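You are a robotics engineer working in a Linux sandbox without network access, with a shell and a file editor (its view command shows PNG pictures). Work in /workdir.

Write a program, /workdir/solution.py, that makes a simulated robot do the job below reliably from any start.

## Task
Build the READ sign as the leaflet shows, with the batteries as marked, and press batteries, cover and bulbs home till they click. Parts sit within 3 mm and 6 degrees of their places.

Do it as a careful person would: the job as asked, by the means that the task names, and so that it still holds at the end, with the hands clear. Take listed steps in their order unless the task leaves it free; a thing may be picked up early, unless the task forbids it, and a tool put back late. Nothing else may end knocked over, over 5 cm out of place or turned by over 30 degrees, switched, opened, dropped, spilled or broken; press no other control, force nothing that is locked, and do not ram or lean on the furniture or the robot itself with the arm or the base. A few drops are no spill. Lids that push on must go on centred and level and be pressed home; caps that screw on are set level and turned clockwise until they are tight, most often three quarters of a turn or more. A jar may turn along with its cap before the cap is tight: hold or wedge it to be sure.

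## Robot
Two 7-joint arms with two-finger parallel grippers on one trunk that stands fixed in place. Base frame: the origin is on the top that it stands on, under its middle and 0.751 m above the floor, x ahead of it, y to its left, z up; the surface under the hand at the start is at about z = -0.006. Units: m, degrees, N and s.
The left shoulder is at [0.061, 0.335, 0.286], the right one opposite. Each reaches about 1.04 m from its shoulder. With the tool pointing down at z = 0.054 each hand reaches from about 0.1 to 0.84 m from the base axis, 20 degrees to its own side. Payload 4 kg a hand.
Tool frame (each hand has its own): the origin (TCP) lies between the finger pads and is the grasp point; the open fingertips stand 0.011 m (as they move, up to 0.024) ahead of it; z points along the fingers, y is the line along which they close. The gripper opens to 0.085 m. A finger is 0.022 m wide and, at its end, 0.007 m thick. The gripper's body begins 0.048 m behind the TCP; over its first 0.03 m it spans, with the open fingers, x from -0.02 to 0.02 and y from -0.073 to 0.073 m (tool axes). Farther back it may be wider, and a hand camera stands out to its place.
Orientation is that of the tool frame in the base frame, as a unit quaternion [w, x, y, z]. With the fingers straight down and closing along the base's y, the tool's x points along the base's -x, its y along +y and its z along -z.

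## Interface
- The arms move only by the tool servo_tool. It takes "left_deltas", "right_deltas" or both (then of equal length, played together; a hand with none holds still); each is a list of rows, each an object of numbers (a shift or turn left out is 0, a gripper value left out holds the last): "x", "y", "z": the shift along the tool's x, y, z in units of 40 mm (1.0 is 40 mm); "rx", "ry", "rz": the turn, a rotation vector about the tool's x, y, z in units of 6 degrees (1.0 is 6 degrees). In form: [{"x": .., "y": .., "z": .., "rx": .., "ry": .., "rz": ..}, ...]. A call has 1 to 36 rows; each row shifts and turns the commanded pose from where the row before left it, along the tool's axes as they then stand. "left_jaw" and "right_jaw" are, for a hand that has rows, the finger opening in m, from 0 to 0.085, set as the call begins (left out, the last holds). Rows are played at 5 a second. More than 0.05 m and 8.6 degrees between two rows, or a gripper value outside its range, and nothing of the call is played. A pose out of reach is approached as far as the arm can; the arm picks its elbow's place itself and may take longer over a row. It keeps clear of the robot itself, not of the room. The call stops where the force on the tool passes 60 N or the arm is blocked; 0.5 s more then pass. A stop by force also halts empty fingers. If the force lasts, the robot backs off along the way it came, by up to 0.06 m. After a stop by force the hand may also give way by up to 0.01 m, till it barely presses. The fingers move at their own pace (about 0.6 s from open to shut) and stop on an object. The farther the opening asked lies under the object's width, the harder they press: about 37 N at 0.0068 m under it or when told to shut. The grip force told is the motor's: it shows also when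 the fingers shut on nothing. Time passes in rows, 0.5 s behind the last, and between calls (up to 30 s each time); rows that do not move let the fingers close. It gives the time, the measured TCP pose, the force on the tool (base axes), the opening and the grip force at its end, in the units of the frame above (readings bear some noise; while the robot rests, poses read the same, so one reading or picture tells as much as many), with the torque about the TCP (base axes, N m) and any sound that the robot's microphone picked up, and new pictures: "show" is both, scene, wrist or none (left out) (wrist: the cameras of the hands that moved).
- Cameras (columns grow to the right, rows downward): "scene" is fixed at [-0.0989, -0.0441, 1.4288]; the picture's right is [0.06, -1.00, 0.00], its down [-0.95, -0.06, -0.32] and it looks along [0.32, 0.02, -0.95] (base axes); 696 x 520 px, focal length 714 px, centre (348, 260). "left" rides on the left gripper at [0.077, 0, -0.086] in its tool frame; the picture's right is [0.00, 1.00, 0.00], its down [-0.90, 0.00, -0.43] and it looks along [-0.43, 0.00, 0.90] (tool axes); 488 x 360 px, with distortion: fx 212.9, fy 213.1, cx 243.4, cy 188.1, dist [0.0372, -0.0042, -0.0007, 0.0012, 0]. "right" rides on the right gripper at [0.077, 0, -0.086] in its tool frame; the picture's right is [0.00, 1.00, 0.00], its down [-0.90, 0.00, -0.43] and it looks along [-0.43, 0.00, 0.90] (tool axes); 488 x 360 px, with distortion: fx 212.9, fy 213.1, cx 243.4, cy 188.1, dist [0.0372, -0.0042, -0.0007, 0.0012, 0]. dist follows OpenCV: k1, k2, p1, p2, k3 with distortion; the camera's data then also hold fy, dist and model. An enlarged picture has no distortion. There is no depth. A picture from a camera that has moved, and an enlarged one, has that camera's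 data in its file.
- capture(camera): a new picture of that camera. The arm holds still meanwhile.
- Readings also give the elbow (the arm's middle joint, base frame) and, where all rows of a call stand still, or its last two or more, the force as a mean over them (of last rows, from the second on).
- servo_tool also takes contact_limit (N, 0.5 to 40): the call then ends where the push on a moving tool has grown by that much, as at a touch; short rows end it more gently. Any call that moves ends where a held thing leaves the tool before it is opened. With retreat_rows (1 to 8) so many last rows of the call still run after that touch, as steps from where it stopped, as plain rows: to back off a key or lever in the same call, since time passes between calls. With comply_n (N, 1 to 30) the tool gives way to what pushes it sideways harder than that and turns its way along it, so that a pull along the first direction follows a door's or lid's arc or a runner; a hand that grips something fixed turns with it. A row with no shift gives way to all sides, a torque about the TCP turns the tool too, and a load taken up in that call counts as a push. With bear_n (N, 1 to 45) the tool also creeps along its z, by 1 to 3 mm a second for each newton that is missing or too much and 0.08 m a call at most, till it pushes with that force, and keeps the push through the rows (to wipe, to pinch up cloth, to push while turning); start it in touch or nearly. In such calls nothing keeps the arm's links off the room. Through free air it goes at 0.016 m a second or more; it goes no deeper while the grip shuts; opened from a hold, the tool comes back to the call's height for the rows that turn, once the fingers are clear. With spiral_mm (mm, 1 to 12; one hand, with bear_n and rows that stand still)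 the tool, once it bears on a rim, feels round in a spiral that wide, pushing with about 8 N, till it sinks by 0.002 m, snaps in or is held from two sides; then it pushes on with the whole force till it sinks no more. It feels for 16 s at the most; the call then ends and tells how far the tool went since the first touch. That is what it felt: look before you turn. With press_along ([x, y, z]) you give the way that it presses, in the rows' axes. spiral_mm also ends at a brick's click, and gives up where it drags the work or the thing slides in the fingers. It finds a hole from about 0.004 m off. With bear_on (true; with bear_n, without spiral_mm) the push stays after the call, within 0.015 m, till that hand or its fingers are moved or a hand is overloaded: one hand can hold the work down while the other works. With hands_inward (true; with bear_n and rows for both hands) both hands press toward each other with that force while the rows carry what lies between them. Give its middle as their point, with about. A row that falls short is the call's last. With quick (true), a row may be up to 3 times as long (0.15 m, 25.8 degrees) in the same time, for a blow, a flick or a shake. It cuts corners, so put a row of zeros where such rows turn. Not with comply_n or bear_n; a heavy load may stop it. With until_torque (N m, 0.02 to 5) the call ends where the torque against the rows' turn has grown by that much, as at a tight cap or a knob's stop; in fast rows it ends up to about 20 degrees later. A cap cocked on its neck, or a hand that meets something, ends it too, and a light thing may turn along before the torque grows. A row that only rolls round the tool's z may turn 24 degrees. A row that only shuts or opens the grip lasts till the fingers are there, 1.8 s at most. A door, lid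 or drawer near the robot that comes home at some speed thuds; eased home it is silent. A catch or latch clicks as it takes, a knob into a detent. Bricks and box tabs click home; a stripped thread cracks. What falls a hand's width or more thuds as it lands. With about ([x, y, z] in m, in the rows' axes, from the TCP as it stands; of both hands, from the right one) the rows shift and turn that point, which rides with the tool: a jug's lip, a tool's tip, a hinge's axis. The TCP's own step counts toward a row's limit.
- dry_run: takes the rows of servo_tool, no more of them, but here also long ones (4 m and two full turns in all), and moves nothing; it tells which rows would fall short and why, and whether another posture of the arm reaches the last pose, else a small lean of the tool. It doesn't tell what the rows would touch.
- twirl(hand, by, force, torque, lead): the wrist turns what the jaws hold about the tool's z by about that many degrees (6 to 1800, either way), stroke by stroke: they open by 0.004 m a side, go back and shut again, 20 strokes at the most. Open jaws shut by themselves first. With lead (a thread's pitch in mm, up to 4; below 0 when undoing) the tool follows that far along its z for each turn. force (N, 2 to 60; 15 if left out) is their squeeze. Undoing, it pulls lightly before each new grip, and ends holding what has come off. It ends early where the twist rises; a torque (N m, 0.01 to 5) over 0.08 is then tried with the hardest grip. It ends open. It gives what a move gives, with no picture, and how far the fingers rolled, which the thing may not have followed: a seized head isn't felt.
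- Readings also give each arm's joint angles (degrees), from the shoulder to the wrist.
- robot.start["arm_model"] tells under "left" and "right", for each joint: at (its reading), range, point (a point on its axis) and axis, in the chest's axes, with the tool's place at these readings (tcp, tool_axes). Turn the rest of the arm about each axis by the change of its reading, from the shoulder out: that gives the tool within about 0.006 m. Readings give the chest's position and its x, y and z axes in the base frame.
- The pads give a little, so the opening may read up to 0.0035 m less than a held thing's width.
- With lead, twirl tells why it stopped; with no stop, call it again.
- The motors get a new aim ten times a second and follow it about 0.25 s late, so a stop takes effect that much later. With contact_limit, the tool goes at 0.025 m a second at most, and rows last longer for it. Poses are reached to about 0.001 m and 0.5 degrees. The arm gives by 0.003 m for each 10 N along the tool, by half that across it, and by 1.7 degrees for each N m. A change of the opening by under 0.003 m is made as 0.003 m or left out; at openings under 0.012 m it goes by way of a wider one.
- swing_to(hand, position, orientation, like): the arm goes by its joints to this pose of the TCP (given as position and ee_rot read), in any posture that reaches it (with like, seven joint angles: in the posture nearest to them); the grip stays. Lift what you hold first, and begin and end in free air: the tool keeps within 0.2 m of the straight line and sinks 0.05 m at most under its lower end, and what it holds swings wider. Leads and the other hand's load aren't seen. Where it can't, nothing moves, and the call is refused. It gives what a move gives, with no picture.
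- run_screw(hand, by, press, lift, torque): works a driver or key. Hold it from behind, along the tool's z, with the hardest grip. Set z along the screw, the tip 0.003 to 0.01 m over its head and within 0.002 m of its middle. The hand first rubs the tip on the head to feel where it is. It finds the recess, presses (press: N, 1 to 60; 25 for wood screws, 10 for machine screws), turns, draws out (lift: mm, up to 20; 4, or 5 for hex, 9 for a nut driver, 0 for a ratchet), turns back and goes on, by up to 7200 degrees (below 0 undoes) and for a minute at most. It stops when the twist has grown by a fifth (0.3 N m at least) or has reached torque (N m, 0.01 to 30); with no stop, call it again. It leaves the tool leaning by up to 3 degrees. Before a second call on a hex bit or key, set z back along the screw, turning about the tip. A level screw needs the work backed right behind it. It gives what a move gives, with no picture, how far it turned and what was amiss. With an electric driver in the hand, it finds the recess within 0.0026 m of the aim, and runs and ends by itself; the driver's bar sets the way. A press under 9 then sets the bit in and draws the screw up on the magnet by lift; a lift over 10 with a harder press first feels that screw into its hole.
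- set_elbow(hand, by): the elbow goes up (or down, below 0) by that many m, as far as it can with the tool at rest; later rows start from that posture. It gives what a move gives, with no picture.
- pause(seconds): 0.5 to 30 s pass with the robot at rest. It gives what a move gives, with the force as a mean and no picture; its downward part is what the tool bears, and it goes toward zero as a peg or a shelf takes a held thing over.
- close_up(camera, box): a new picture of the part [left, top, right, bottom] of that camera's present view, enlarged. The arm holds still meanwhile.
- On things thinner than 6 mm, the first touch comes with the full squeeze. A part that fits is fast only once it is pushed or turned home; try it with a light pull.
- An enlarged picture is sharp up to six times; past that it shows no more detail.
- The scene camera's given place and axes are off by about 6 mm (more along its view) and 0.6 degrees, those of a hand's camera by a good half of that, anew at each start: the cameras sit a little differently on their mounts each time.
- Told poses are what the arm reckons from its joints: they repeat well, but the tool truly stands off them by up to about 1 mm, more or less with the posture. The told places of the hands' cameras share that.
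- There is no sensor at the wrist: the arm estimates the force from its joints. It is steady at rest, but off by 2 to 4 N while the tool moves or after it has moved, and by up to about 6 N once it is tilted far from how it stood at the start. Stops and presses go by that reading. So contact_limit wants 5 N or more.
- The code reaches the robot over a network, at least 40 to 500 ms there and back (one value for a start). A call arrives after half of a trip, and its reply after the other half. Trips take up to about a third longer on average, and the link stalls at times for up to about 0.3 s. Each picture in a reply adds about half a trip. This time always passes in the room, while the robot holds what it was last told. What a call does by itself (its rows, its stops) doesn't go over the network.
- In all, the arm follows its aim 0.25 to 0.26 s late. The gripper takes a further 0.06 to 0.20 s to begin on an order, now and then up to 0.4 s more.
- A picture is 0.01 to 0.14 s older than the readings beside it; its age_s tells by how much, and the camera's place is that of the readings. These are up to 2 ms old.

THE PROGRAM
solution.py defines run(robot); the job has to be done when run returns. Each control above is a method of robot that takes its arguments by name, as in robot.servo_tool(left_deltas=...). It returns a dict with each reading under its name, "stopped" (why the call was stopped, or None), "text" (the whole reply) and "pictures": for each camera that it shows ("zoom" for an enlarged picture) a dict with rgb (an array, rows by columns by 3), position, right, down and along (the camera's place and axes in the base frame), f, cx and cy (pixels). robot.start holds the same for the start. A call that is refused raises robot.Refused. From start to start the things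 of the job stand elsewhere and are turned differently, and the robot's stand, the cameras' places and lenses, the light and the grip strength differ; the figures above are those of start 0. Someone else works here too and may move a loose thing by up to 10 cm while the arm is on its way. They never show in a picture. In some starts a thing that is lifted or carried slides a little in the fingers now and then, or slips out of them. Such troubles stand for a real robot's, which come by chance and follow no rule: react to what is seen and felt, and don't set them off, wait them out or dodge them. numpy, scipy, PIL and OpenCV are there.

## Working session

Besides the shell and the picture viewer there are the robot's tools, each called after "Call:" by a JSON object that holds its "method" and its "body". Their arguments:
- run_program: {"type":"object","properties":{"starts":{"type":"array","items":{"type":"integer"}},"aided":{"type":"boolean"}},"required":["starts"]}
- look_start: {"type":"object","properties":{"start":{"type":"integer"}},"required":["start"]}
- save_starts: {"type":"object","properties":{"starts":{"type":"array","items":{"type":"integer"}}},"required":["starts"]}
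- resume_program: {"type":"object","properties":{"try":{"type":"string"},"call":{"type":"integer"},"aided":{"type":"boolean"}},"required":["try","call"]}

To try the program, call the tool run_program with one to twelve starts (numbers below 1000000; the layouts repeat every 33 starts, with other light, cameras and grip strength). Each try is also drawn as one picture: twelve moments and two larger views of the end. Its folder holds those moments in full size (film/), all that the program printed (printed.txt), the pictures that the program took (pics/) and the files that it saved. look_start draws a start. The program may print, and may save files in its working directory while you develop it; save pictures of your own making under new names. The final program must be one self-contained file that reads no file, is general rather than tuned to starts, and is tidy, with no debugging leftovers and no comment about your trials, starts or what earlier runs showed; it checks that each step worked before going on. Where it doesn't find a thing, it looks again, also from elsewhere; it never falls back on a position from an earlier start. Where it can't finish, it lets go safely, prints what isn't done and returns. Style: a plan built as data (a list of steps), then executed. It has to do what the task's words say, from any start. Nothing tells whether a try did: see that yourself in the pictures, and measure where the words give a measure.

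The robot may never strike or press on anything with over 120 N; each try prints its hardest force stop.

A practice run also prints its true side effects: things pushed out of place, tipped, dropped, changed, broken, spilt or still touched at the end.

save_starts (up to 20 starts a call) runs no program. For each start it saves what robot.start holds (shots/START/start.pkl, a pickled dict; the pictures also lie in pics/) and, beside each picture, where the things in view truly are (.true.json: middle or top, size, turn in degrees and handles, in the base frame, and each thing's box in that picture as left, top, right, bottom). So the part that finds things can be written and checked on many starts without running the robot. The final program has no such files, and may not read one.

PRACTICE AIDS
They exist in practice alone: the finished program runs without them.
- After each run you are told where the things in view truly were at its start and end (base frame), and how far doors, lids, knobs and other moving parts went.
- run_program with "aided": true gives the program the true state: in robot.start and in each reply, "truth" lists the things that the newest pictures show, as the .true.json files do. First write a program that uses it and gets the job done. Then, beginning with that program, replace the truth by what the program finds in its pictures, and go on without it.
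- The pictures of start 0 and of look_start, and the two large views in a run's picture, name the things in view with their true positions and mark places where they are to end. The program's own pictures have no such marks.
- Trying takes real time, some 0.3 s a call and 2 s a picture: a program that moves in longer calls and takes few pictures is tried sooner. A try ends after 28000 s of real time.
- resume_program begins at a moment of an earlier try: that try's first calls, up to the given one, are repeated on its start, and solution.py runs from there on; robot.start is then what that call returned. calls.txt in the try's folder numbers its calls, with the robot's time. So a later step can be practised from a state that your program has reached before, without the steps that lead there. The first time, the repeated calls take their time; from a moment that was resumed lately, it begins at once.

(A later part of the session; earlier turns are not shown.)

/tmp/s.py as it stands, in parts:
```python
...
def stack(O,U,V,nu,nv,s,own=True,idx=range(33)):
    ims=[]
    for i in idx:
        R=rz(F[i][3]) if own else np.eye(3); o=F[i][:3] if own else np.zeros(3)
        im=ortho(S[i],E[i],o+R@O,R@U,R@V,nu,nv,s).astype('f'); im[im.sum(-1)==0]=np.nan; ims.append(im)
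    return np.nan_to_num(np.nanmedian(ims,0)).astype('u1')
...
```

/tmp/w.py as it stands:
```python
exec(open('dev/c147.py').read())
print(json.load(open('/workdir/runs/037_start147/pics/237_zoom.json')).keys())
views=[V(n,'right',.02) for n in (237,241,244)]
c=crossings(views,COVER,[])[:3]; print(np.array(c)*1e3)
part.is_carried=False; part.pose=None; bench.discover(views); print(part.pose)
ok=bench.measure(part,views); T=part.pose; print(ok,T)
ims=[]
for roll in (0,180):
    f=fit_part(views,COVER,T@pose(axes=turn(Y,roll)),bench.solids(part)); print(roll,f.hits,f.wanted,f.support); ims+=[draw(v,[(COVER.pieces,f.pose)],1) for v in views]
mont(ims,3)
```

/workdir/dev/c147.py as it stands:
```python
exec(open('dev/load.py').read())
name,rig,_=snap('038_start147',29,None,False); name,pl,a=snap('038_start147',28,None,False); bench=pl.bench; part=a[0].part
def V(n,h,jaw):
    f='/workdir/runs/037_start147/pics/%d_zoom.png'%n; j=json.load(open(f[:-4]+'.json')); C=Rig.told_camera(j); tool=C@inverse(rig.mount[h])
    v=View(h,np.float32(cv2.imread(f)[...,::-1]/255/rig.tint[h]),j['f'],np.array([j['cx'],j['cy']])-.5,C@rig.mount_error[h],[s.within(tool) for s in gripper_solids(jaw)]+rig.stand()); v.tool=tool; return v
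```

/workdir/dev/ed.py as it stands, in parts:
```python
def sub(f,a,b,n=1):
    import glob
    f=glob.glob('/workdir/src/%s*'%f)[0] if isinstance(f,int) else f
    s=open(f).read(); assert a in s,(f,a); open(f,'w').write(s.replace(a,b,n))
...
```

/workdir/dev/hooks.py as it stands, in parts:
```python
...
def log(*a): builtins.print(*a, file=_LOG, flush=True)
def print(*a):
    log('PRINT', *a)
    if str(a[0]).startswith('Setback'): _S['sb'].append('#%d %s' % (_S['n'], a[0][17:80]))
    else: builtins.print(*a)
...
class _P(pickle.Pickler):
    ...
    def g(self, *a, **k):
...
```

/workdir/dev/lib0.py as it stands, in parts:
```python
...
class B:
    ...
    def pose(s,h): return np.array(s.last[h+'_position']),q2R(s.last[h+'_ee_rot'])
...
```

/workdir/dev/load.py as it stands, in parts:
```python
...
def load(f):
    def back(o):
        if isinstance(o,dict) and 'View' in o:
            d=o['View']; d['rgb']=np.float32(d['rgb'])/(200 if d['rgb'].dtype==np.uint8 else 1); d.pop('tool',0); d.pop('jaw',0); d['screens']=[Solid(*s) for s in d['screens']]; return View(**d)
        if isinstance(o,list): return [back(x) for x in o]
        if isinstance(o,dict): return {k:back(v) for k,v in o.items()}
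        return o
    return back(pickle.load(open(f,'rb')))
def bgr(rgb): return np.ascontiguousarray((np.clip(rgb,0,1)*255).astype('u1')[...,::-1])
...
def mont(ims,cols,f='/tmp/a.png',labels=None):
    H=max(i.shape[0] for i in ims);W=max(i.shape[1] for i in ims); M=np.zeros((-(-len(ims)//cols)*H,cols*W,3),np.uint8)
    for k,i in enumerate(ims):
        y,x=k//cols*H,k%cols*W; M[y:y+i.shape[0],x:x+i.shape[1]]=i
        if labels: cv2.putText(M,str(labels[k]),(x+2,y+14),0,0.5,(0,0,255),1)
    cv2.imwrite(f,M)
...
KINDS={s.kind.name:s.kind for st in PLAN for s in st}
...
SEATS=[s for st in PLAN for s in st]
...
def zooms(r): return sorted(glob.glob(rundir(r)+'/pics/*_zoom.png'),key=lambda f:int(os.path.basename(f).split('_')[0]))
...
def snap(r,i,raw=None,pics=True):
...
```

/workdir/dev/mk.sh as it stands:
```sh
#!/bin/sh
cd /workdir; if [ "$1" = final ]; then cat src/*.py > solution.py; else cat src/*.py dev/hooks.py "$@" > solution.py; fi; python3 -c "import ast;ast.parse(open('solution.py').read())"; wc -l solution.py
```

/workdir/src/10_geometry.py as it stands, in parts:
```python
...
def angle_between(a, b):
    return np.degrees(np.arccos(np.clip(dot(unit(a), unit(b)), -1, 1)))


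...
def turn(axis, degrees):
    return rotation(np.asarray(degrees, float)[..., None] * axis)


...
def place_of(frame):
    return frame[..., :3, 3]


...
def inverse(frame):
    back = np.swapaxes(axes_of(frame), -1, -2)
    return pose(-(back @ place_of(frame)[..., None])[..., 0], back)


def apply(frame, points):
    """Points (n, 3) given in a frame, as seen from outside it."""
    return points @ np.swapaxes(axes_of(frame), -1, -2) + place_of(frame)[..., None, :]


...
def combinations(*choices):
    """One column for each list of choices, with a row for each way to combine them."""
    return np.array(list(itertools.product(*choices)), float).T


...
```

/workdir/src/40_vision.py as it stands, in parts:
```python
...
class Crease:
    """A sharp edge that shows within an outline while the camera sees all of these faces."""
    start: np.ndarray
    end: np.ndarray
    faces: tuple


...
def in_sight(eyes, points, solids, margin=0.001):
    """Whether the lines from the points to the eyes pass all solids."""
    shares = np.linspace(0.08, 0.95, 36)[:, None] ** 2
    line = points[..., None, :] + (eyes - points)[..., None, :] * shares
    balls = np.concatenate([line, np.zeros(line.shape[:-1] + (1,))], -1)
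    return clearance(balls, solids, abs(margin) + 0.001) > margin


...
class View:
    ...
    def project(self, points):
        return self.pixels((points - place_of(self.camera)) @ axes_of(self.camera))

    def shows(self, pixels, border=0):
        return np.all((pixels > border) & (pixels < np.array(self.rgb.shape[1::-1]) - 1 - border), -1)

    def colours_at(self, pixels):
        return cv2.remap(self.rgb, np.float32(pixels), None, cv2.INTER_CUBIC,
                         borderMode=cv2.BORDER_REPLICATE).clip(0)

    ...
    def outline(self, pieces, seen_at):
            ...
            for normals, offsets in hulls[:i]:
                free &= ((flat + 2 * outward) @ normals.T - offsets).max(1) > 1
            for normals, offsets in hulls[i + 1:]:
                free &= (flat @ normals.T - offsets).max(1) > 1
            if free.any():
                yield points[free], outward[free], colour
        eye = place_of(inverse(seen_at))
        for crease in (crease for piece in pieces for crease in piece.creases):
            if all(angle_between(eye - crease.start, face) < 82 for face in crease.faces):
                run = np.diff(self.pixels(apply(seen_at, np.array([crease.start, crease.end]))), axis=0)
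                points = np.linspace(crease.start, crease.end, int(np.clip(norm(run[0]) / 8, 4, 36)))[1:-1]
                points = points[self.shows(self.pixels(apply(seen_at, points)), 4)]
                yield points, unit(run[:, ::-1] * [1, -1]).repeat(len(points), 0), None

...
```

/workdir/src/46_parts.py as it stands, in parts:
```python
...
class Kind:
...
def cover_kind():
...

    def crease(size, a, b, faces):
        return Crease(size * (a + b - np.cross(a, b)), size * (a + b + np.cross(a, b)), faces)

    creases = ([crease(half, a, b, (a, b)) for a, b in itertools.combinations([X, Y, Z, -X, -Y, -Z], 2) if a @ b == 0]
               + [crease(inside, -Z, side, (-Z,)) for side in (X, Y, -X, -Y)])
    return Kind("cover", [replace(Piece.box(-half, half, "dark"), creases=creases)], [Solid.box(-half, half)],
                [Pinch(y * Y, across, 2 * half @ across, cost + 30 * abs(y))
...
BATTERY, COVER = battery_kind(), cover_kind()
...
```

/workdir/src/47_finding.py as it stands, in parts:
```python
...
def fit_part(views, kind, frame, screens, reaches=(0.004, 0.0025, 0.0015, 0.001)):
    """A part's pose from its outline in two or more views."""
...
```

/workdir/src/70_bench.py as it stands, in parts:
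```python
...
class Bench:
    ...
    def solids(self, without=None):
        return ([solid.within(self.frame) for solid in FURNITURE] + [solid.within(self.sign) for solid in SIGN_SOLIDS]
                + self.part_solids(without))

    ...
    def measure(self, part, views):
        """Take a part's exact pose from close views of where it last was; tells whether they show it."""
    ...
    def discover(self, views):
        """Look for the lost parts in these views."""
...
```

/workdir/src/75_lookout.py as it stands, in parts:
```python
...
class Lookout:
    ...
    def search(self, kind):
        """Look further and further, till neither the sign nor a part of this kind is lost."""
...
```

```bash
cd /workdir && cat dev/load.py dev/reg.py dev/ed.py dev/hooks.py dev/x8.py; cat dev/lg; ls runs | tail -20
```

```text
import glob,pickle,sys,time
for f in sorted(glob.glob('/workdir/src/*.py')): exec(compile(open(f).read(),f,'exec'))
np.set_printoptions(precision=2,suppress=True,linewidth=200)
def load(f):
    def back(o):
        if isinstance(o,dict) and 'View' in o:
            d=o['View']; d['rgb']=np.float32(d['rgb'])/(200 if d['rgb'].dtype==np.uint8 else 1); d.pop('tool',0); d.pop('jaw',0); d['screens']=[Solid(*s) for s in d['screens']]; return View(**d)
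        if isinstance(o,list): return [back(x) for x in o]
        if isinstance(o,dict): return {k:back(v) for k,v in o.items()}
        return o
    return back(pickle.load(open(f,'rb')))
def bgr(rgb): return np.ascontiguousarray((np.clip(rgb,0,1)*255).astype('u1')[...,::-1])
def draw(view,items,sc=2,reach=0.001,screens=None):
    im=cv2.resize(bgr(view.rgb),None,fx=sc,fy=sc,interpolation=cv2.INTER_CUBIC)
    for pieces,frame in items:
        S=inverse(view.camera)@frame
        for P,_,_ in view.outline(pieces,S):
            for u in view.pixels(apply(S,P)): cv2.circle(im,tuple(np.int32(np.round((u+.5)*sc-.5))),1,(255,0,0),-1)
        if reach:
            e,_=view.edges(pieces,S,reach,view.screens if screens is None else screens)
            for u in e[:,3:5]: cv2.circle(im,tuple(np.int32(np.round((u+.5)*sc-.5))),1,(0,0,255),-1)
    return im
def mont(ims,cols,f='/tmp/a.png',labels=None):
    H=max(i.shape[0] for i in ims);W=max(i.shape[1] for i in ims); M=np.zeros((-(-len(ims)//cols)*H,cols*W,3),np.uint8)
    for k,i in enumerate(ims):
        y,x=k//cols*H,k%cols*W; M[y:y+i.shape[0],x:x+i.shape[1]]=i
        if labels: cv2.putText(M,str(labels[k]),(x+2,y+14),0,0.5,(0,0,255),1)
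    cv2.imwrite(f,M)
def ortho(view,O,U,V,nu,nv,s,step=None,u0=0,v0=0,su=1,sv=1):
    a,b=np.meshgrid((np.arange(nu)-nu/2)*s,(np.arange(nv)-nv/2)*s)
    im=bgr(view.colours_at(view.project(np.array(O)+a[...,None]*np.array(U)+b[...,None]*np.array(V))))
    if step:
        ov=im.copy()
        for k in range(-60,60):
            x=int(round(nu/2+k*step/s)); y=int(round(nv/2+k*step/s)); cv2.line(ov,(x,0),(x,nv),(255,0,0),1); cv2.line(ov,(0,y),(nu,y),(255,0,0),1)
        im=cv2.addWeighted(im,.75,ov,.25,0)
        for k in range(-60,60):
            x=int(round(nu/2+k*step/s)); y=int(round(nv/2+k*step/s))
            cv2.putText(im,'%d'%round((u0+su*k*step)*1000),(x,10),0,0.35,(0,0,255)); cv2.putText(im,'%d'%round((v0+sv*k*step)*1000),(0,y),0,0.35,(0,0,255))
    return im
A=pickle.load(open('/workdir/dev/allt.pkl','rb'))
class R0: pass
def rig_of(k):
    r=R0(); r.start=pickle.load(open(f'/workdir/shots/{k%33}/start.pkl','rb')); return Rig(r)
KINDS={s.kind.name:s.kind for st in PLAN for s in st}
def middle(kind,T): return at(T,-0.007*Z*('bulb' in kind.name))

import io,os,re
SEATS=[s for st in PLAN for s in st]
def rundir(r): return sorted(glob.glob(f'/workdir/runs/*{r}' if 'start' in str(r) else f'/workdir/runs/*_start{r}'))[-1]
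def zooms(r): return sorted(glob.glob(rundir(r)+'/pics/*_zoom.png'),key=lambda f:int(os.path.basename(f).split('_')[0]))
def snaps(r):
    out=[]; f=open(rundir(r)+'/snaps.pkl','rb')
    while True:
        try: out.append(pickle.load(f))
        except EOFError: return out
def snap(r,i,raw=None,pics=True):
    class U(pickle.Unpickler):
        def persistent_load(s,p):
            return {'kind':lambda x:KINDS[x],'seat':lambda x:SEATS[x],'none':lambda x:None,'blank':lambda x:np.zeros(x,'u1'),'class':lambda x:globals()[x]}[p[0]](p[1])
    name,self,a,k=U(io.BytesIO(raw or snaps(r)[i])).load(); Z_=zooms(r) if pics else None
    def fill(o):
        if isinstance(o,View) and o.rgb is None: o.rgb=np.float32(cv2.imread(Z_[o.number])[...,::-1]/255)
        elif isinstance(o,(list,tuple)): [fill(x) for x in o]
    if pics: fill(a)
    return name,self,a
import json
def view_of(r,n,err=None):
    f=zooms(r)[n]; j=json.load(open(f[:-4]+'.json'))
    return View('?',np.float32(cv2.imread(f)[...,::-1]/255),j['f'],np.array([j['cx'],j['cy']])-.5,Rig.told_camera(j),[])
def on_sign(v,sign,screens=[]):
    "re-express the camera in the sign frame, by the marks"
    v.screens=v.screens+screens
    s,_=align_to_sign(v,sign,[0.01,0.3],(0.008,0.006,0.004)); s,sh=align_to_sign(v,s,[0.01,0.5],(0.003,0.002,0.001,0.0007))
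    v.camera=inverse(s)@v.camera; v.screens=[x.within(inverse(s)) for x in v.screens]; return sh
class Fake:
    class Refused(Exception): pass
    def __init__(s,rig): s.rig=rig; rig.robot=s; s.n=0
    def put(s,h,q):
        T=s.rig.arms[h].forward(np.array(q))[2]; st=dict(s.rig.state,stopped=None); st[h+'_position']=place_of(T); st[h+'_ee_rot']=Rotation.from_matrix(axes_of(T)).as_quat(scalar_first=True); st[h+'_joint angles']=q; s.rig.state=st; s.rig.aim[h]=T; return st
    def swing_to(s,hand,position,orientation,like): s.n+=1; return s.put(hand,like)
Part.__setstate__=lambda s,d: s.__dict__.update({k.replace('failed_','tried_'):v for k,v in d.items()})
exec(open('dev/load.py').read())
NAME={'letter R':'pink letter','letter E':'yellow letter','letter A':'teal letter','letter D':'purple letter'}
def truth(T,views,kind):
    n=NAME.get(kind.name,kind.name); out=[]
    for v in views:
        for t in T.get(v.number,[]):
            if all(w in t['name'] for w in n.split()) and 'centre' in t and (n!='battery' or 'cover' not in t['name']): out.append(t)
    return out
def err(T,views,part):
    ts=truth(T,views,part.kind)
    if not ts: return -1
    return min(norm(middle(part.kind,part.pose)-t['centre']) for t in ts)*1e3
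if __name__=='__main__':
  for r in sys.argv[2:]:
    T=pickle.load(open(rundir(r)+'/truths.pkl','rb')) or {}; S=snaps(r); L=open(rundir(r)+'/log.txt').read(); t0=time.time(); n=0
    for nm,i in re.findall(r'(%s) S(\d+)'%sys.argv[1],L):
        i=int(i); name,b,a=snap(r,i,S[i]); n+=1
        old=re.search(r' S%d .*'%i,L).group(0)
        if name=='discover':
            lost=[p for p in b.parts if p.is_lost]; t=time.time(); b.discover(*a)
            print(r,'S%d'%i,'discover',len(a[0]),[(p.kind.name,None if p.pose is None else int(err(T,a[0],p))) for p in lost if p.pose is None or len(lost)<5 or err(T,a[0],p)>4],'was found',old.count('<'),'of',len(lost),'%.0fs'%(time.time()-t),flush=True)
        else:
            ok=b.measure(*a); e=err(T,a[1],a[0])
            if not ok or e>2.5 or 'False' in old: print(r,old,'NOW',ok,'err %.1f'%e,flush=True)
    print(r,n,'%.0fs'%(time.time()-t0),flush=True)
def sub(f,a,b,n=1):
    import glob
    f=glob.glob('/workdir/src/%s*'%f)[0] if isinstance(f,int) else f
    s=open(f).read(); assert a in s,(f,a); open(f,'w').write(s.replace(a,b,n))
def between(f,a,b,new):
    import glob
    f=glob.glob('/workdir/src/%s*'%f)[0]
    s=open(f).read(); i=s.index(a); j=s.index(b,i+1) if b else len(s); open(f,'w').write(s[:i]+new+s[j:])

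# ---- development only
import pickle, time, traceback, io, builtins
np.set_printoptions(precision=1, suppress=True, linewidth=200)
_LOG = open('log.txt', 'w'); _SNAP = open('snaps.pkl', 'wb'); _S = dict(n=0, pics=0, t=0, truth=[], snaps=0, depth=0, b=None, sb=[]); _RGB = {}
def log(*a): builtins.print(*a, file=_LOG, flush=True)
def print(*a):
    log('PRINT', *a)
    if str(a[0]).startswith('Setback'): _S['sb'].append('#%d %s' % (_S['n'], a[0][17:80]))
    else: builtins.print(*a)
class Spy:
    def __init__(s, robot):
        s._r = robot; s.start = robot.start; s.Refused = robot.Refused; s.keys = set(robot.start) | {'truth'}
    def __getattr__(s, name):
        f = getattr(s._r, name)
        def call(**k):
            try: r = f(**k)
            except s._r.Refused as e:
                log('      REFUSED', name, k.get('hand'), e); raise
            _S['n'] += 1; _S['t'] = r.get('time_s', _S['t'])
            if r.get('truth'): _S['truth'] = r['truth']; _S.setdefault('truths', {})[_S['pics']] = r['truth']
            if name != 'close_up':
                h = k.get('hand') or ('left' if 'left_deltas' in k else 'right')
                o = {a: (round(b, 4) if isinstance(b, float) else b) for a, b in k.items() if a in ('contact_limit', 'bear_n', 'spiral_mm', 'comply_n', h + '_jaw')}
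                ex = {a: b for a, b in r.items() if a not in s.keys and 'joints allow' not in a and 'mean force' not in a}
                log('      #%d %s %s t%.0f' % (_S['n'], name[:5], h[0], r['time_s']), np.array(r[h + '_position']) * 1e3, np.int32(r[h + '_joint angles']) if name == 'swing_to' else 'F%s' % r[h + '_ft_force'], 'off%d' % np.abs(np.array(k['like']) - r[h + '_joint angles']).max() if name == 'swing_to' else '', 'w%.1f' % (r[h + '_width'] * 1e3), o or '', 'STOP ' + r['stopped'] if r['stopped'] else '', ex or '')
            return r
        return call
class _P(pickle.Pickler):
    def persistent_id(s, o):
        if isinstance(o, Kind): return ('kind', o.name)
        if isinstance(o, Seat): return ('seat', [x for st in PLAN for x in st].index(o))
        if isinstance(o, Spy): return ('none', 0)
        if isinstance(o, np.ndarray) and o.ndim == 3 and o.size > 100000: return ('blank', o.shape)
        if isinstance(o, type) and globals().get(o.__name__) is o and o.__module__ == View.__module__: return ('class', o.__name__)
    def reducer_override(s, o):
        if isinstance(o, View):
            import copyreg
            return copyreg._reconstructor, (View, object, None), dict(o.__dict__, rgb=None, masks={})
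        return NotImplemented
def _show(o):
    if isinstance(o, Part): return '<%s %s>' % (o.kind.name, 'None' if o.pose is None else '%s z%s' % (place_of(o.pose) * 1e3, np.int32([angle_between(o.pose[:3, 2], Z), heading(o.pose[:3, 2])])))
    if isinstance(o, Seat): return 'seat%d' % [x for st in PLAN for x in st].index(o)
    if isinstance(o, Move): return '<%s lean %d/%d w%.0f+%.0f tip%s c%.1f>' % (o.hand, lean_of(o.grip.tool), lean_of(o.goal @ o.grip.in_part), o.grip.width * 1e3, (o.grip.opening - o.grip.width) * 1e3, 1e3 * at(o.grip.in_part, fingertip(o.grip.width) * Z), getattr(o, 'cost', 0))
    if isinstance(o, Fit): return '<fit %s/%s>' % (o.hits, o.wanted)
    if isinstance(o, Kind): return o.name
    if isinstance(o, (float, np.floating)): return '%.4f' % o
    if isinstance(o, (str, bool, np.bool_, int)) or o is None: return str(o)
    return '.'
def _wrap(cls, name, snap=False):
    if not hasattr(cls, name): return
    f = getattr(cls, name)
    def g(self, *a, **k):
        tag = ''
        if snap:
            buf = io.BytesIO(); _P(buf).dump((name, self, a, k)); pickle.dump(buf.getvalue(), _SNAP); _SNAP.flush(); tag = 'S%d' % _S['snaps']; _S['snaps'] += 1
        head = ' ' * _S['depth'] + name + ' ' + tag; t = time.process_time()
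        if not snap: log(head, *map(_show, a))
        before = {p: p.is_lost for p in self.parts} if cls is Bench else {}
        sign = getattr(self, 'sign', None)
        _S['depth'] += 1
        try: r = f(self, *a, **k)
        finally: _S['depth'] -= 1
        if snap or r is not None and _show(r) != '.':
            log(head, *(map(_show, a) if snap else []), '->', _show(r), *[_show(p) for p in before if before[p] != p.is_lost], '%.0fs' % (time.process_time() - t),
                *(['sign', 1e3 * place_of(inverse(sign) @ self.sign), '%.2f' % heading((inverse(sign) @ self.sign)[:3, 0])] if sign is not None and sign is not self.sign else []))
        return r
    setattr(cls, name, g)
for _n in 'work_on make_way pick let_go lay_down insert press drag lower finish'.split(): _wrap(Builder, _n)
for _n in 'survey inspect search_sign'.split(): _wrap(Lookout, _n)
for _n in 'measure review discover track_sign still_there sits_home'.split(): _wrap(Bench, _n, True)
for _n in 'move goal_for press drag'.split(): _wrap(Planner, _n, True)
_go = Rig.go
def _go2(self, *a):
    try: _go(self, *a)
    except Setback:
        buf = io.BytesIO(); _P(buf).dump(('go', self, a, {})); pickle.dump(buf.getvalue(), _SNAP); _SNAP.flush(); log('  go failed S%d' % _S['snaps']); _S['snaps'] += 1
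        raise
Rig.go = _go2
_picture = Rig.picture
def _pic(self, hand, points):
    v = _picture(self, hand, points); v.number = _S['pics']; _S['pics'] += 1; return v
Rig.picture = _pic
_fit_held = fit_held
def fit_held(*a):
    buf = io.BytesIO(); _P(buf).dump(('fit_held', None, a, {})); pickle.dump(buf.getvalue(), _SNAP); _SNAP.flush(); _S['snaps'] += 1
    t = time.process_time(); fit, sf = _fit_held(*a); sign = sf.pose; kind, tool, expected, old = a[2:6]; T = kind.nearest_alike(fit.pose, expected)
    log('    fit_held S%d' % (_S['snaps'] - 1), kind.name, _show(fit), 'in tool', (place_of(T) - place_of(expected)) @ axes_of(tool) * 1e3, rotation_vector(axes_of(T) @ axes_of(expected).T) @ axes_of(tool), 'sign %.2f' % sf.share, 1e3 * place_of(inverse(old) @ sign)[:2], '%.2f' % heading((inverse(old) @ sign)[:3, 0]), '%.0fs' % (time.process_time() - t))
    return fit, sf
_run = run
def run(robot):
    t = time.time()
    try: _run(Spy(robot))
    except Exception: log(traceback.format_exc()); builtins.print(traceback.format_exc()[-500:])
    pickle.dump(_S.get('truths'), open('truths.pkl', 'wb'))
    builtins.print('real %.0f s, cpu %.0f s, %d setbacks' % (time.time() - t, time.process_time(), len(_S['sb'])), *_S['sb'][:5], sep=' | ')

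def run(robot):
    r = type('R', (), {})(); r.start = pickle.load(open('/workdir/shots/15/start.pkl', 'rb'))
    rig = Rig(r); rig.robot = robot; rig.state = robot.pause(seconds=0.5)
    h = 'left'; q0 = rig.joints(h); T0 = rig.tool(h); goal = np.array([-25.54, 62.63, -40.68, 134.32, -104.17, 29.36, -161.9])
    def to(q):
        try: rig.swing(h, rig.arms[h].forward(q)[2], q); return 'ok off%d' % np.abs(q - rig.joints(h)).max()
        except robot.Refused as e: return 'REFUSED'
        except Setback as e: return 'ok? ' + str(e)[-30:]
    tests = [q0 - np.eye(7)[6] * d for d in (60, 90, 120, 150, 175, 200, 240)] + [np.array(q, float) for q in ([9, 26, -14, 124, -87, 48, -41], [9, 26, -14, 124, -87, 48, 0], [9, 26, -14, 124, -87, 48, 60], [20, 52, -4, 136, -117, 89, 72], [27, 35, 17, 123, -58, 92, 77], [-7, 40, -32, 141, -111, 39, -89])]
    for q in tests:
        res = to(q); builtins.print(np.int32(q), 'turn %d' % gap(T0, rig.arms[h].forward(q)[2])[1], res, to(q0) if res[:2] == 'ok' else '')
#!/bin/sh
# lg start  -> compact log of the newest run of this start
f=$(ls -d /workdir/runs/*_start$1 | tail -1)/log.txt
sed -e 's/STOP stopped in row [0-9]* ([a-z]* hand): the force on the tool changed[^{]*/TOUCH /' -e 's/; the commanded pose[^{]*/ /' -e "s/{'contact_limit': [0-9]*}//" -e "s/[{, ]*'stop\(ped in\|s so far\).*//" -e 's/  */ /g' $f
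031_start97
032_start97
033_start97
034_start97
035_start97
036_start97
037_start132
037_start133
037_start134
037_start135
037_start136
037_start137
037_start139
037_start140
037_start141
037_start142
037_start147
037_start149
038_start147
039_start147
```

```bash
cd /workdir && export OMP_NUM_THREADS=1 && dev/mk.sh final && cmp solution.py dev/final_037.py && echo same; time python3 /tmp/w.py; cat runs/039_start147/printed.txt | head -30
```

```text
2310 solution.py
same
dict_keys(['position', 'right', 'down', 'along', 'f', 'cx', 'cy', 'age_s'])
[[ 156.03 -105.35   88.76]
 [  45.83  -35.89   32.83]
 [ 140.    -67.72  146.49]]
[[ 0.9  -0.03 -0.44  0.16]
 [ 0.45  0.03  0.89 -0.11]
 [-0.01 -1.    0.04  0.06]
 [ 0.    0.    0.    1.  ]]
True [[ 0.87  0.   -0.5   0.16]
 [ 0.5   0.    0.87 -0.11]
 [ 0.   -1.    0.    0.06]
 [ 0.    0.    0.    1.  ]]
0 [94 57 90] [96 78 92] 81.4
180 [106  56  60] [117  77  63] 67.80000000000001
[ 42  38  20 110 -91  71  72] turn 60 ok off0 ok off0
[ 42  38  20 110 -91  71  42] turn 90 ok off2 ok off2
[ 42  38  20 110 -91  71  12] turn 120 ok off1 ok off2
[ 42  38  20 110 -91  71 -17] turn 150 ok off2 ok off1
[ 42  38  20 110 -91  71 -42] turn 175 REFUSED 
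[ 42  38  20 110 -91  71 -67] turn 159 REFUSED 
[  42   38   20  110  -91   71 -107] turn 119 REFUSED 
[  9  26 -14 124 -87  48 -41] turn 179 REFUSED 
[  9  26 -14 124 -87  48   0] turn 139 ok off1 ok off2
[  9  26 -14 124 -87  48  60] turn 80 ok off0 ok off2
[  20   52   -4  136 -117   89   72] turn 113 ok off0 ok off2
[ 27  35  17 123 -58  92  77] turn 72 ok off3 ok off2
[  -7   40  -32  141 -111   39  -89] turn 90 REFUSED 
real	0m11.957s
user	0m11.854s
sys	0m0.092s
```

View /tmp/a.png

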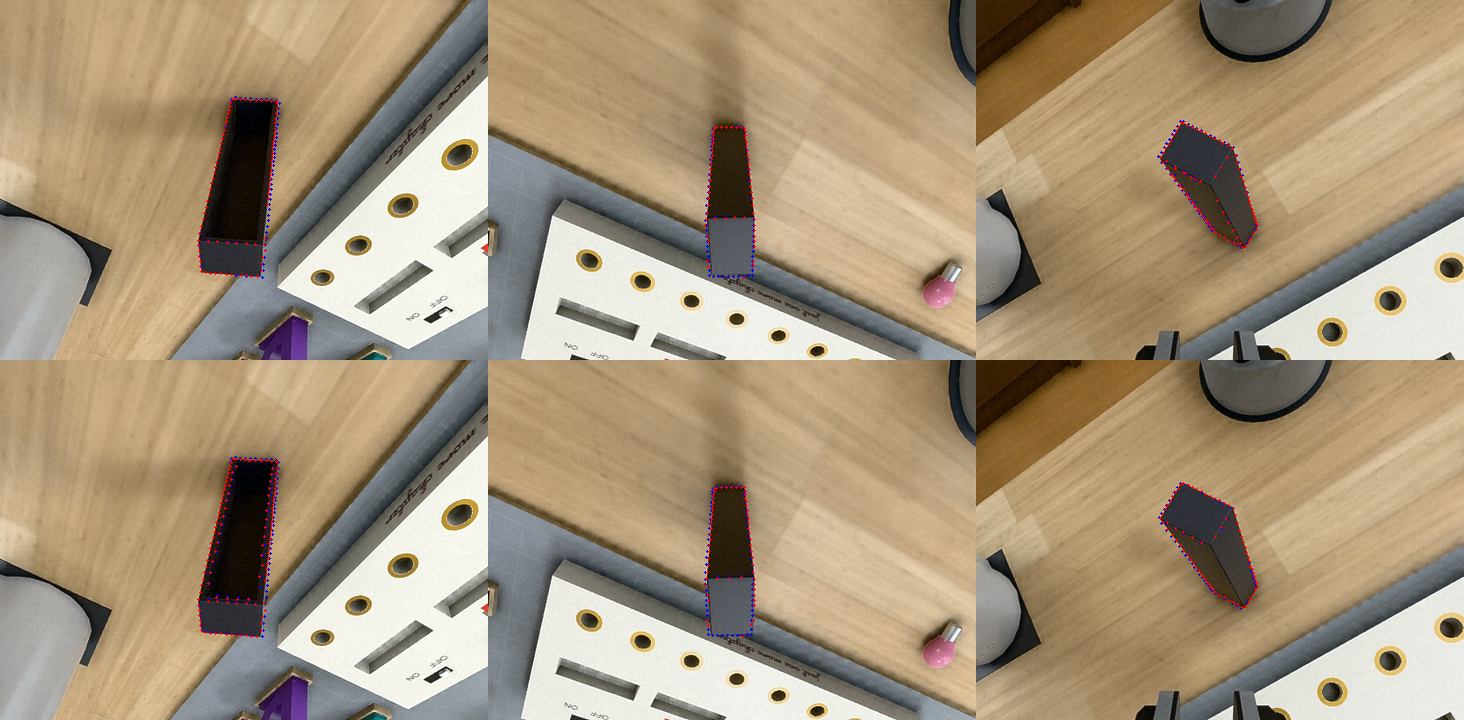

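```bash
cd /workdir && export OMP_NUM_THREADS=1 && grep -H "measure S[0-9]* <cover" runs/*/log.txt | sed -e 's/runs\///' -e 's/\/log.txt: */ /' | awk '{print}' > /tmp/cov.txt; wc -l /tmp/cov.txt; grep -v "z\[ *0 " /tmp/cov.txt; cut -c1-3 /tmp/cov.txt | uniq -c | tr '\n' ' '; ls runs/*/snaps.pkl | wc -l
```

```text
108 /tmp/cov.txt
017_start39 measure S19 <cover [ 467.4 -127.    15.2] z[ 11 178]> . -> True 5s
017_start45 measure S37 <cover [479.4  -6.    9.6] z[13 -4]> . -> True 4s
017_start57 measure S25 <cover [ 369.8 -184.6   31.6] z[ 39 157]> . -> False 4s
017_start57 measure S30 <cover [ 370.2 -190.4   23.3] z[172  90]> . -> False 5s
017_start57 measure S37 <cover [ 372.  -185.4   27.3] z[143 -15]> . -> False 4s
017_start57 measure S42 <cover [ 370.3 -191.9   23. ] z[ 19 175]> . -> False 5s
017_start57 measure S47 <cover [ 369.4 -190.9   24.2] z[   7 -118]> . -> False 4s
017_start63 measure S19 <cover [510.  -69.   11.7] z[23 -2]> . -> True 5s
018_start35 measure S3 <cover [451.9 -80.   12. ] z[122 -15]> . -> False 9s
018_start42 measure S26 <cover [ 498.5 -177.    18.1] z[  7 178]> . -> True 7s
018_start48 measure S25 <cover [522.9 -86.7  10.8] z[14  4]> . -> True 7s
021_start47 measure S20 <cover [101.7 349.5   2.1] z[119   0]> . -> False 10s
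021_start48 measure S19 <cover [522.6 -86.9  10.8] z[14  4]> . -> True 8s
021_start59 measure S18 <cover [ 482.3 -111.9    7.6] z[ 2 64]> . -> True 8s
026_start67 measure S19 <cover [ 370.7 -106.8   33.7] z[81  3]> . -> True 8s
026_start72 measure S19 <cover [ 467.7 -126.6    7.8] z[5 1]> . -> True 10s
031_start105 measure S19 <cover [ 468.9 -125.8   17.4] z[ 16 177]> . -> True 9s
031_start78 measure S29 <cover [481.9  -5.5  14. ] z[16 -7]> . -> True 10s
031_start78 measure S33 <cover [481.7  -5.3  13.3] z[16 -7]> . -> True 8s
031_start79 measure S20 <cover [104.5 343.5  11.2] z[141 137]> . -> False 10s
031_start96 measure S19 <cover [510.1 -71.4   9.1] z[21 -2]> . -> True 10s
031_start96 measure S29 <cover [507.8 -81.5  10.6] z[23 -3]> . -> True 10s
038_start147 measure S24 <cover [522.4 -86.3  16.7] z[14  2]> . -> True 10s
038_start147 measure S32 <cover [446.2 -99.6  71. ] z[  89 -119]> . -> True 10s
      1 015       6 016      22 017      20 018      19 021      16 026      22 031       2 038 78
```

```bash
cd /workdir && export OMP_NUM_THREADS=1 && cat > /tmp/c1.py <<'E'
exec(open('dev/load.py').read())
k=int(sys.argv[1]); out=[]
L=[l for l in open('/tmp/cov.txt') if int(l[:3])>=17]
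for l in L[k::2]:
    r=l.split()[0]; i=int(re.search(r' S(\d+)',l).group(1))
    try:
        name,b,a=snap(r,i); before=a[0].pose.copy(); ok=b.measure(*a)
    except Exception as e: print(r,i,'ERR',repr(e)[:80]); continue
    out.append((r,i,ok,before,a[0].pose))
pickle.dump(out,open('/tmp/cov%d.pkl'%k,'wb'))
E
(python3 /tmp/c1.py 0 & python3 /tmp/c1.py 1; wait)
```

```text
(no output)
```

```bash
cd /workdir && export OMP_NUM_THREADS=1 && cat > /tmp/c2.py <<'E'
exec(open('dev/c147.py').read())
C=sorted(pickle.load(open('/tmp/cov0.pkl','rb'))+pickle.load(open('/tmp/cov1.pkl','rb')),key=lambda c:c[:2])
cases=[]
for r,i,ok,before,T in C:
    if not ok: print(r,i,'not ok'); continue
    name,b,a=snap(r,i)
    for v in a[1]: v.rgb=np.float32(v.rgb)
    cases.append((r+' S%d'%i,b,a[0],a[1],T))
    if angle_between(T[:3,2],Z)>30: print(r,i,int(angle_between(before[:3,2],Z)),int(angle_between(T[:3,2],Z)))
views=[V(n,'right',.02) for n in (237,241,244)]
part.is_carried=False; part.pose=None; bench.discover(views); bench.measure(part,views)
part.pose=part.pose@pose(axes=turn(Y,180))
cases.append(('037_147',bench,part,views,part.pose))
for c in cases:
    for v in c[3]: v.masks={}
    for p in c[1].parts: p.kind=p.kind.name; p.seat=None if p.seat is None else SEATS.index(p.seat)
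pickle.dump(cases,open('/tmp/cases.pkl','wb')); print(len(cases))
E
python3 /tmp/c2.py; ls -la /tmp/cases.pkl
cat > /tmp/c3.py <<'E'
exec(open('dev/load.py').read())
cases=pickle.load(open('/tmp/cases.pkl','rb'))
for c in cases:
    for p in c[1].parts: p.kind=KINDS[p.kind]; p.seat=None if p.seat is None else SEATS[p.seat]
E
cat > /tmp/c4.py <<'E'
exec(open('/tmp/c3.py').read())
ims=[];lab=[]
for n,b,p,views,T in cases:
    if angle_between(T[:3,2],Z)<30 and not n.startswith(('031_start7','031_start9')): continue
    for v in views:
        eye=place_of(inverse(T)@v.camera); s=np.sign(eye[2]); ang=angle_between(eye-s*.01*Z,s*Z)
        if ang>85: continue
        y,x=np.meshgrid(np.arange(-.07,.07,.0005),np.arange(-.018,.018,.0005))
        P=np.stack([x,y,0*x+s*.01],-1); rgb=v.colours_at(v.project(apply(T,P.reshape(-1,3)).reshape(P.shape)))
        ims.append(bgr(np.sqrt(rgb*1.5))); lab.append('%s %s %d'%(n.replace('_start','_'),'OPEN' if s<0 else '',ang))
mont(ims,5,labels=lab); print(len(ims))
E
python3 /tmp/c4.py
```

```text
018_start35 3 not ok
021_start47 20 not ok
026_start67 19 50 81
031_start79 20 not ok
038_start147 32 89 89
99
-rw-r--r-- 1 agent agent 628727916 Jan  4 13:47 /tmp/cases.pkl
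49
```

View /tmp/a.png

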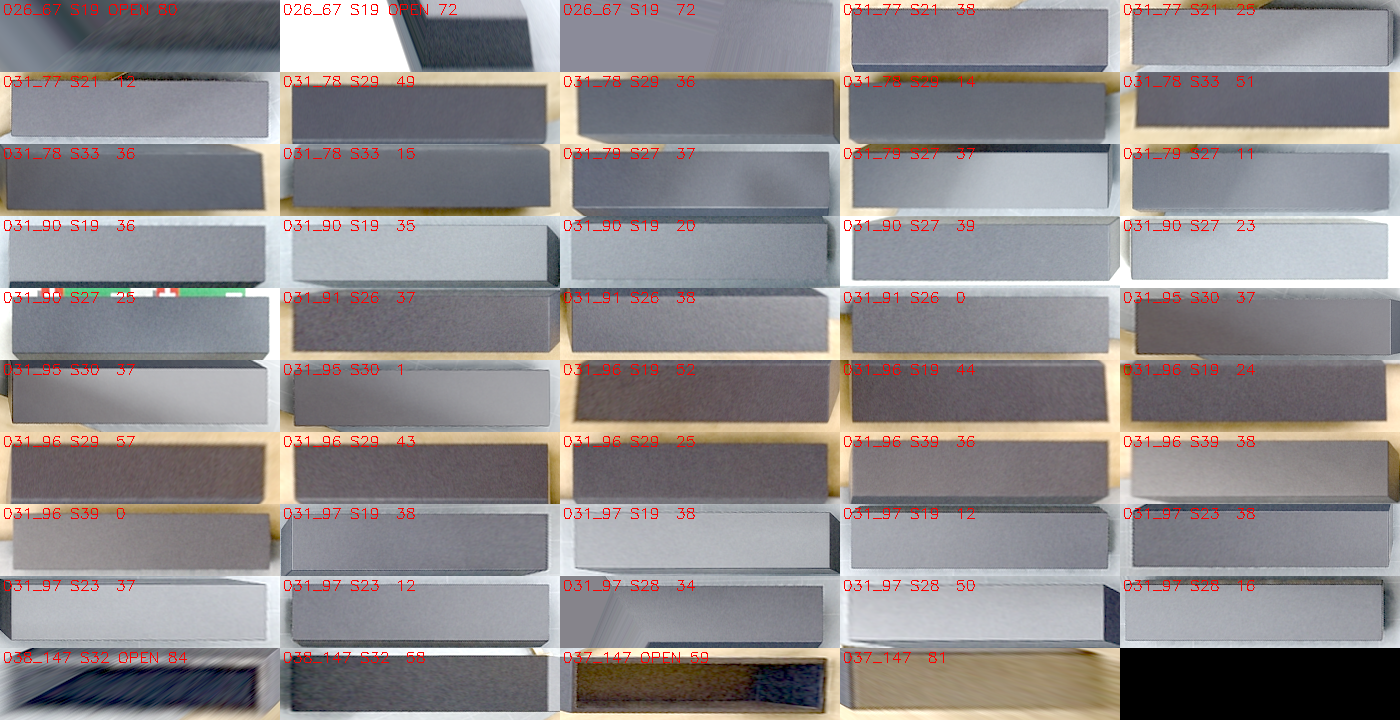

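```bash
cd /workdir && export OMP_NUM_THREADS=1 && cat > /tmp/e.py <<'E'
exec(open('dev/ed.py').read())
# inner creases only when well seen
sub(40,'''    """A sharp edge that shows within an outline while the camera sees all of these faces."""
    start: np.ndarray
    end: np.ndarray
    faces: tuple
''','''    """A sharp edge that shows within an outline while the camera sees all of these faces, up to a slant."""
    start: np.ndarray
    end: np.ndarray
    faces: tuple
    slant: float
''')
sub(40,"face) < 82 for face in crease.faces","face) < crease.slant for face in crease.faces")
sub(46,'''    def crease(size, a, b, faces):
        return Crease(size * (a + b - np.cross(a, b)), size * (a + b + np.cross(a, b)), faces)

    creases = ([crease(half, a, b, (a, b)) for a, b in itertools.combinations([X, Y, Z, -X, -Y, -Z], 2) if a @ b == 0]
               + [crease(inside, -Z, side, (-Z,)) for side in (X, Y, -X, -Y)])
''','''    def ends(size, a, b):
        return size * (a + b - np.cross(a, b)), size * (a + b + np.cross(a, b))

    neighbours = [(a, b) for a, b in itertools.combinations([X, Y, Z, -X, -Y, -Z], 2) if a @ b == 0]
    creases = ([Crease(*ends(half, *faces), faces, 82) for faces in neighbours]
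               + [Crease(*ends(inside, -Z, side), (-Z,), 68) for side in (X, Y, -X, -Y)])
''')
E
python3 /tmp/e.py; cat > /tmp/c5.py <<'E'
exec(open('/tmp/c3.py').read())
M=[]
for n,b,p,views,T in cases:
    f=[fit_part(views,COVER,T@pose(axes=turn(Y,r)),b.solids(p)) for r in (0,180,90,270)]
    f=[fit_part(views,COVER,g.pose,b.solids(p)) for g in f]
    M.append((f[0].support-f[1].support,f[0].support-max(f[2].support,f[3].support),n))
for m in sorted(M)[:12]: print('%.0f %.0f %s'%m)
print(np.percentile([m[0] for m in M],[10,50,90]),np.percentile([m[1] for m in M],[0,10,50,90]))
E
python3 /tmp/c5.py; python3 - <<'E'
import pickle,numpy as np
C=pickle.load(open('/tmp/cov0.pkl','rb'))+pickle.load(open('/tmp/cov1.pkl','rb'))
print([(r[-10:],int(np.degrees(np.arccos(np.clip(b[:3,2]@T[:3,2],-1,1))))) for r,i,ok,b,T in C if ok and b[:3,2]@T[:3,2]<.8])
E
```

```text
-5 109 037_147
-1 11 021_start59 S18
8 8 026_start67 S19
11 70 031_start97 S19
17 114 038_start147 S32
31 87 021_start64 S19
32 47 018_start51 S33
32 71 031_start97 S23
34 64 021_start56 S20
34 49 026_start68 S3
37 68 026_start71 S24
37 57 017_start57 S42
[36.16 68.4  91.68] [  8.2   49.68  81.2  116.44]
[('17_start49', 123), ('17_start57', 172), ('18_start34', 161), ('18_start38', 166), ('18_start44', 174), ('18_start46', 158), ('18_start50', 117), ('21_start47', 151), ('21_start54', 160), ('21_start56', 119), ('21_start60', 111), ('21_start65', 115), ('26_start66', 47), ('26_start67', 81), ('26_start69', 170), ('26_start73', 169), ('31_start78', 170), ('31_start95', 60), ('31_start97', 171), ('17_start45', 106), ('17_start57', 39), ('17_start57', 143), ('17_start58', 175), ('17_start63', 164), ('18_start35', 121), ('18_start42', 124), ('18_start47', 158), ('21_start59', 169), ('21_start64', 167), ('26_start62',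 168), ('26_start67', 130), ('26_start68', 117), ('26_start70', 159), ('26_start72', 168), ('26_start74', 63), ('26_start75', 114), ('1_start105', 178), ('31_start79', 165), ('31_start96', 77), ('8_start147', 102)]
```

```bash
cd /workdir && export OMP_NUM_THREADS=1 && head -c 600 dev/c28.py; echo; ls runs | grep -E "^0(2[2-57-9]|30)"; cat > /tmp/c6.py <<'E'
exec(open('/tmp/c3.py').read())
R=[]
for n,b,p,views,T in cases:
    for v in views:
        eye=place_of(inverse(T)@v.camera); s=np.sign(eye[2]); ang=angle_between(eye-s*.01*Z,s*Z)
        if ang>75: continue
        xs=np.arange(-.014,.0141,.001)
        y,x=np.meshgrid(np.arange(-.055,.055,.001),xs)
        P=apply(T,np.stack([x,y,0*x+s*.01],-1)); px=v.project(P); ok=(v.shows(px)&in_sight(place_of(v.camera),P,b.solids(p)+v.screens)).all(0)
        if ok.sum()<20: continue
        L=np.log(v.colours_at(px).mean(-1)+.02)[:,ok]; prof=(L-L.mean(0)).mean(1)
        R.append((n,int(ang),s,prof))
def st(prof): return max(abs((prof[1]+prof[2])/2-(prof[4]+prof[5])/2),abs((prof[-2]+prof[-3])/2-(prof[-5]+prof[-6])/2))
def st2(prof): return np.ptp(prof[2:-2])
def st3(prof): return np.mean([prof[1],prof[2],prof[-2],prof[-3]])-prof[4:-4].min()
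for f in (st,st2,st3):
    print(f.__name__,np.percentile([f(r[3]) for r in R],[10,50,90,99]))
    for r in sorted(R,key=lambda r:-f(r[3]))[:6]: print(r[:3],'%.2f'%f(r[3]),np.int32(100*r[3]))
E
python3 /tmp/c6.py
```

```text
SIGN=np.array([[0.9993983103808521, 0.034684538455884525, 0.0, 0.2797816918026827], [-0.034684538455884525, 0.999398310380852, 0.0, -0.1566333269291074], [0.0, 0.0, 0.9999999999999998, 0.00032674831288177525], [0.0, 0.0, 0.0, 1.0]])
ERR={h:np.array(e) for h,e in {'left': [[0.9999997518834196, 0.0006977465421838224, 9.686517568862888e-05, -0.001205287377108471], [-0.0006973156754470489, 0.999990168673247, -0.004379076124023292, -0.0048437068664138935], [-9.991970859893268e-05, 0.004379007491896485, 0.9999904071087071, -0.0019633360558476945], [0.0, 0.0, 0.0, 1.0]], 'right': [[0.999969062503295,
022_start48
023_start48
024_start40
024_start49
025_start40
025_start49
027_start72
028_start72
029_start72
030_start72
st [0.01 0.04 0.17 1.02]
('037_147', 59, np.float64(-1.0)) 1.16 [200  59  82  68 -50 -39 -35 -32 -31 -27 -22 -24 -23 -19 -20 -22 -26 -26 -27 -30 -37 -39 -68 -16   5  28  56  77  42]
('017_start63 S19', 54, np.float64(1.0)) 1.11 [-12 -13 -12 -12 -12 -12 -12 -11 -11 -11 -12 -11 -11 -11 -11 -11 -11 -11 -11 -11 -11 -11 -11 -11 -17  -9  77 116 115]
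('031_start78 S29', 49, np.float64(1.0)) 1.04 [120 115  62 -20 -16 -12 -12 -12 -12 -11 -11 -11 -11 -11 -10 -10 -10 -10 -10 -10 -10 -10 -10 -10 -10  -9  -9  -8  -9]
('017_start63 S29', 40, np.float64(1.0)) 1.02 [ -7  -8  -8  -9  -9  -9  -9  -9 -10 -10  -9  -9 -10 -10 -10 -10 -10  -9 -10 -11 -11 -11 -12 -12 -15 -19  65 109 105]
('031_start80 S42', 12, np.float64(1.0)) 0.88 [-122 -135  -28    4    5    6    7    7    8    8    8    9   10    9   10   10   11   11   11   12   12   12   13   13   14   14   15   16   17]
('031_start78 S33', 51, np.float64(1.0)) 0.78 [-18 -18 -18 -19 -19 -19 -20 -20 -20 -20 -20 -20 -20 -21 -21 -21 -21 -22 -22 -22 -22 -23 -31 -10  70 107 108 106 107]
st2 [0.02 0.1  0.29 1.  ]
('026_start67 S19', 72, np.float64(-1.0)) 1.82 [143 142 139 128 100  51  -4 -24 -24 -25 -24 -24 -24 -26 -28 -26 -27 -28 -27 -30 -32 -33 -33 -38 -40 -41 -42 -46 -50]
('037_147', 59, np.float64(-1.0)) 1.52 [200  59  82  68 -50 -39 -35 -32 -31 -27 -22 -24 -23 -19 -20 -22 -26 -26 -27 -30 -37 -39 -68 -16   5  28  56  77  42]
('031_start78 S33', 51, np.float64(1.0)) 1.40 [-18 -18 -18 -19 -19 -19 -20 -20 -20 -20 -20 -20 -20 -21 -21 -21 -21 -22 -22 -22 -22 -23 -31 -10  70 107 108 106 107]
('017_start63 S19', 54, np.float64(1.0)) 0.95 [-12 -13 -12 -12 -12 -12 -12 -11 -11 -11 -12 -11 -11 -11 -11 -11 -11 -11 -11 -11 -11 -11 -11 -11 -17  -9  77 116 115]
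('017_start63 S29', 40, np.float64(1.0)) 0.86 [ -7  -8  -8  -9  -9  -9  -9  -9 -10 -10  -9  -9 -10 -10 -10 -10 -10  -9 -10 -11 -11 -11 -12 -12 -15 -19  65 109 105]
('031_start78 S29', 49, np.float64(1.0)) 0.83 [120 115  62 -20 -16 -12 -12 -12 -12 -11 -11 -11 -11 -11 -10 -10 -10 -10 -10 -10 -10 -10 -10 -10 -10  -9  -9  -8  -9]
st3 [-0.01  0.03  0.14  0.62]
('037_147', 59, np.float64(-1.0)) 1.38 [200  59  82  68 -50 -39 -35 -32 -31 -27 -22 -24 -23 -19 -20 -22 -26 -26 -27 -30 -37 -39 -68 -16   5  28  56  77  42]
('026_start67 S19', 72, np.float64(-1.0)) 0.88 [143 142 139 128 100  51  -4 -24 -24 -25 -24 -24 -24 -26 -28 -26 -27 -28 -27 -30 -32 -33 -33 -38 -40 -41 -42 -46 -50]
('031_start78 S33', 51, np.float64(1.0)) 0.76 [-18 -18 -18 -19 -19 -19 -20 -20 -20 -20 -20 -20 -20 -21 -21 -21 -21 -22 -22 -22 -22 -23 -31 -10  70 107 108 106 107]
('017_start63 S19', 54, np.float64(1.0)) 0.60 [-12 -13 -12 -12 -12 -12 -12 -11 -11 -11 -12 -11 -11 -11 -11 -11 -11 -11 -11 -11 -11 -11 -11 -11 -17  -9  77 116 115]
('031_start78 S29', 49, np.float64(1.0)) 0.56 [120 115  62 -20 -16 -12 -12 -12 -12 -11 -11 -11 -11 -11 -10 -10 -10 -10 -10 -10 -10 -10 -10 -10 -10  -9  -9  -8  -9]
('017_start63 S29', 40, np.float64(1.0)) 0.55 [ -7  -8  -8  -9  -9  -9  -9  -9 -10 -10  -9  -9 -10 -10 -10 -10 -10  -9 -10 -11 -11 -11 -12 -12 -15 -19  65 109 105]
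```

```bash
cd /workdir && export OMP_NUM_THREADS=1 && cat > /tmp/c7.py <<'E'
exec(open('dev/c147.py').read())
Z_=[int(os.path.basename(f).split('_')[0]) for f in zooms('037_start147')]; print([z for z in Z_ if z>255])
ims=[cv2.imread('/workdir/runs/037_start147/pics/%d_zoom.png'%n) for n in (265,269,272)]
f=sorted(glob.glob('/workdir/runs/037_start147/film/*')); print(f[-3:])
ims.append(cv2.resize(cv2.imread(f[-1]),(488,360)))
mont(ims,2)
E
python3 /tmp/c7.py
```

```text
[265, 266, 269, 270, 272, 273, 281, 282, 285, 286, 288, 289, 298, 299, 303, 304, 306, 307]
['/workdir/runs/037_start147/film/09_561s.png', '/workdir/runs/037_start147/film/10_706s.png', '/workdir/runs/037_start147/film/11_850s.png']
```

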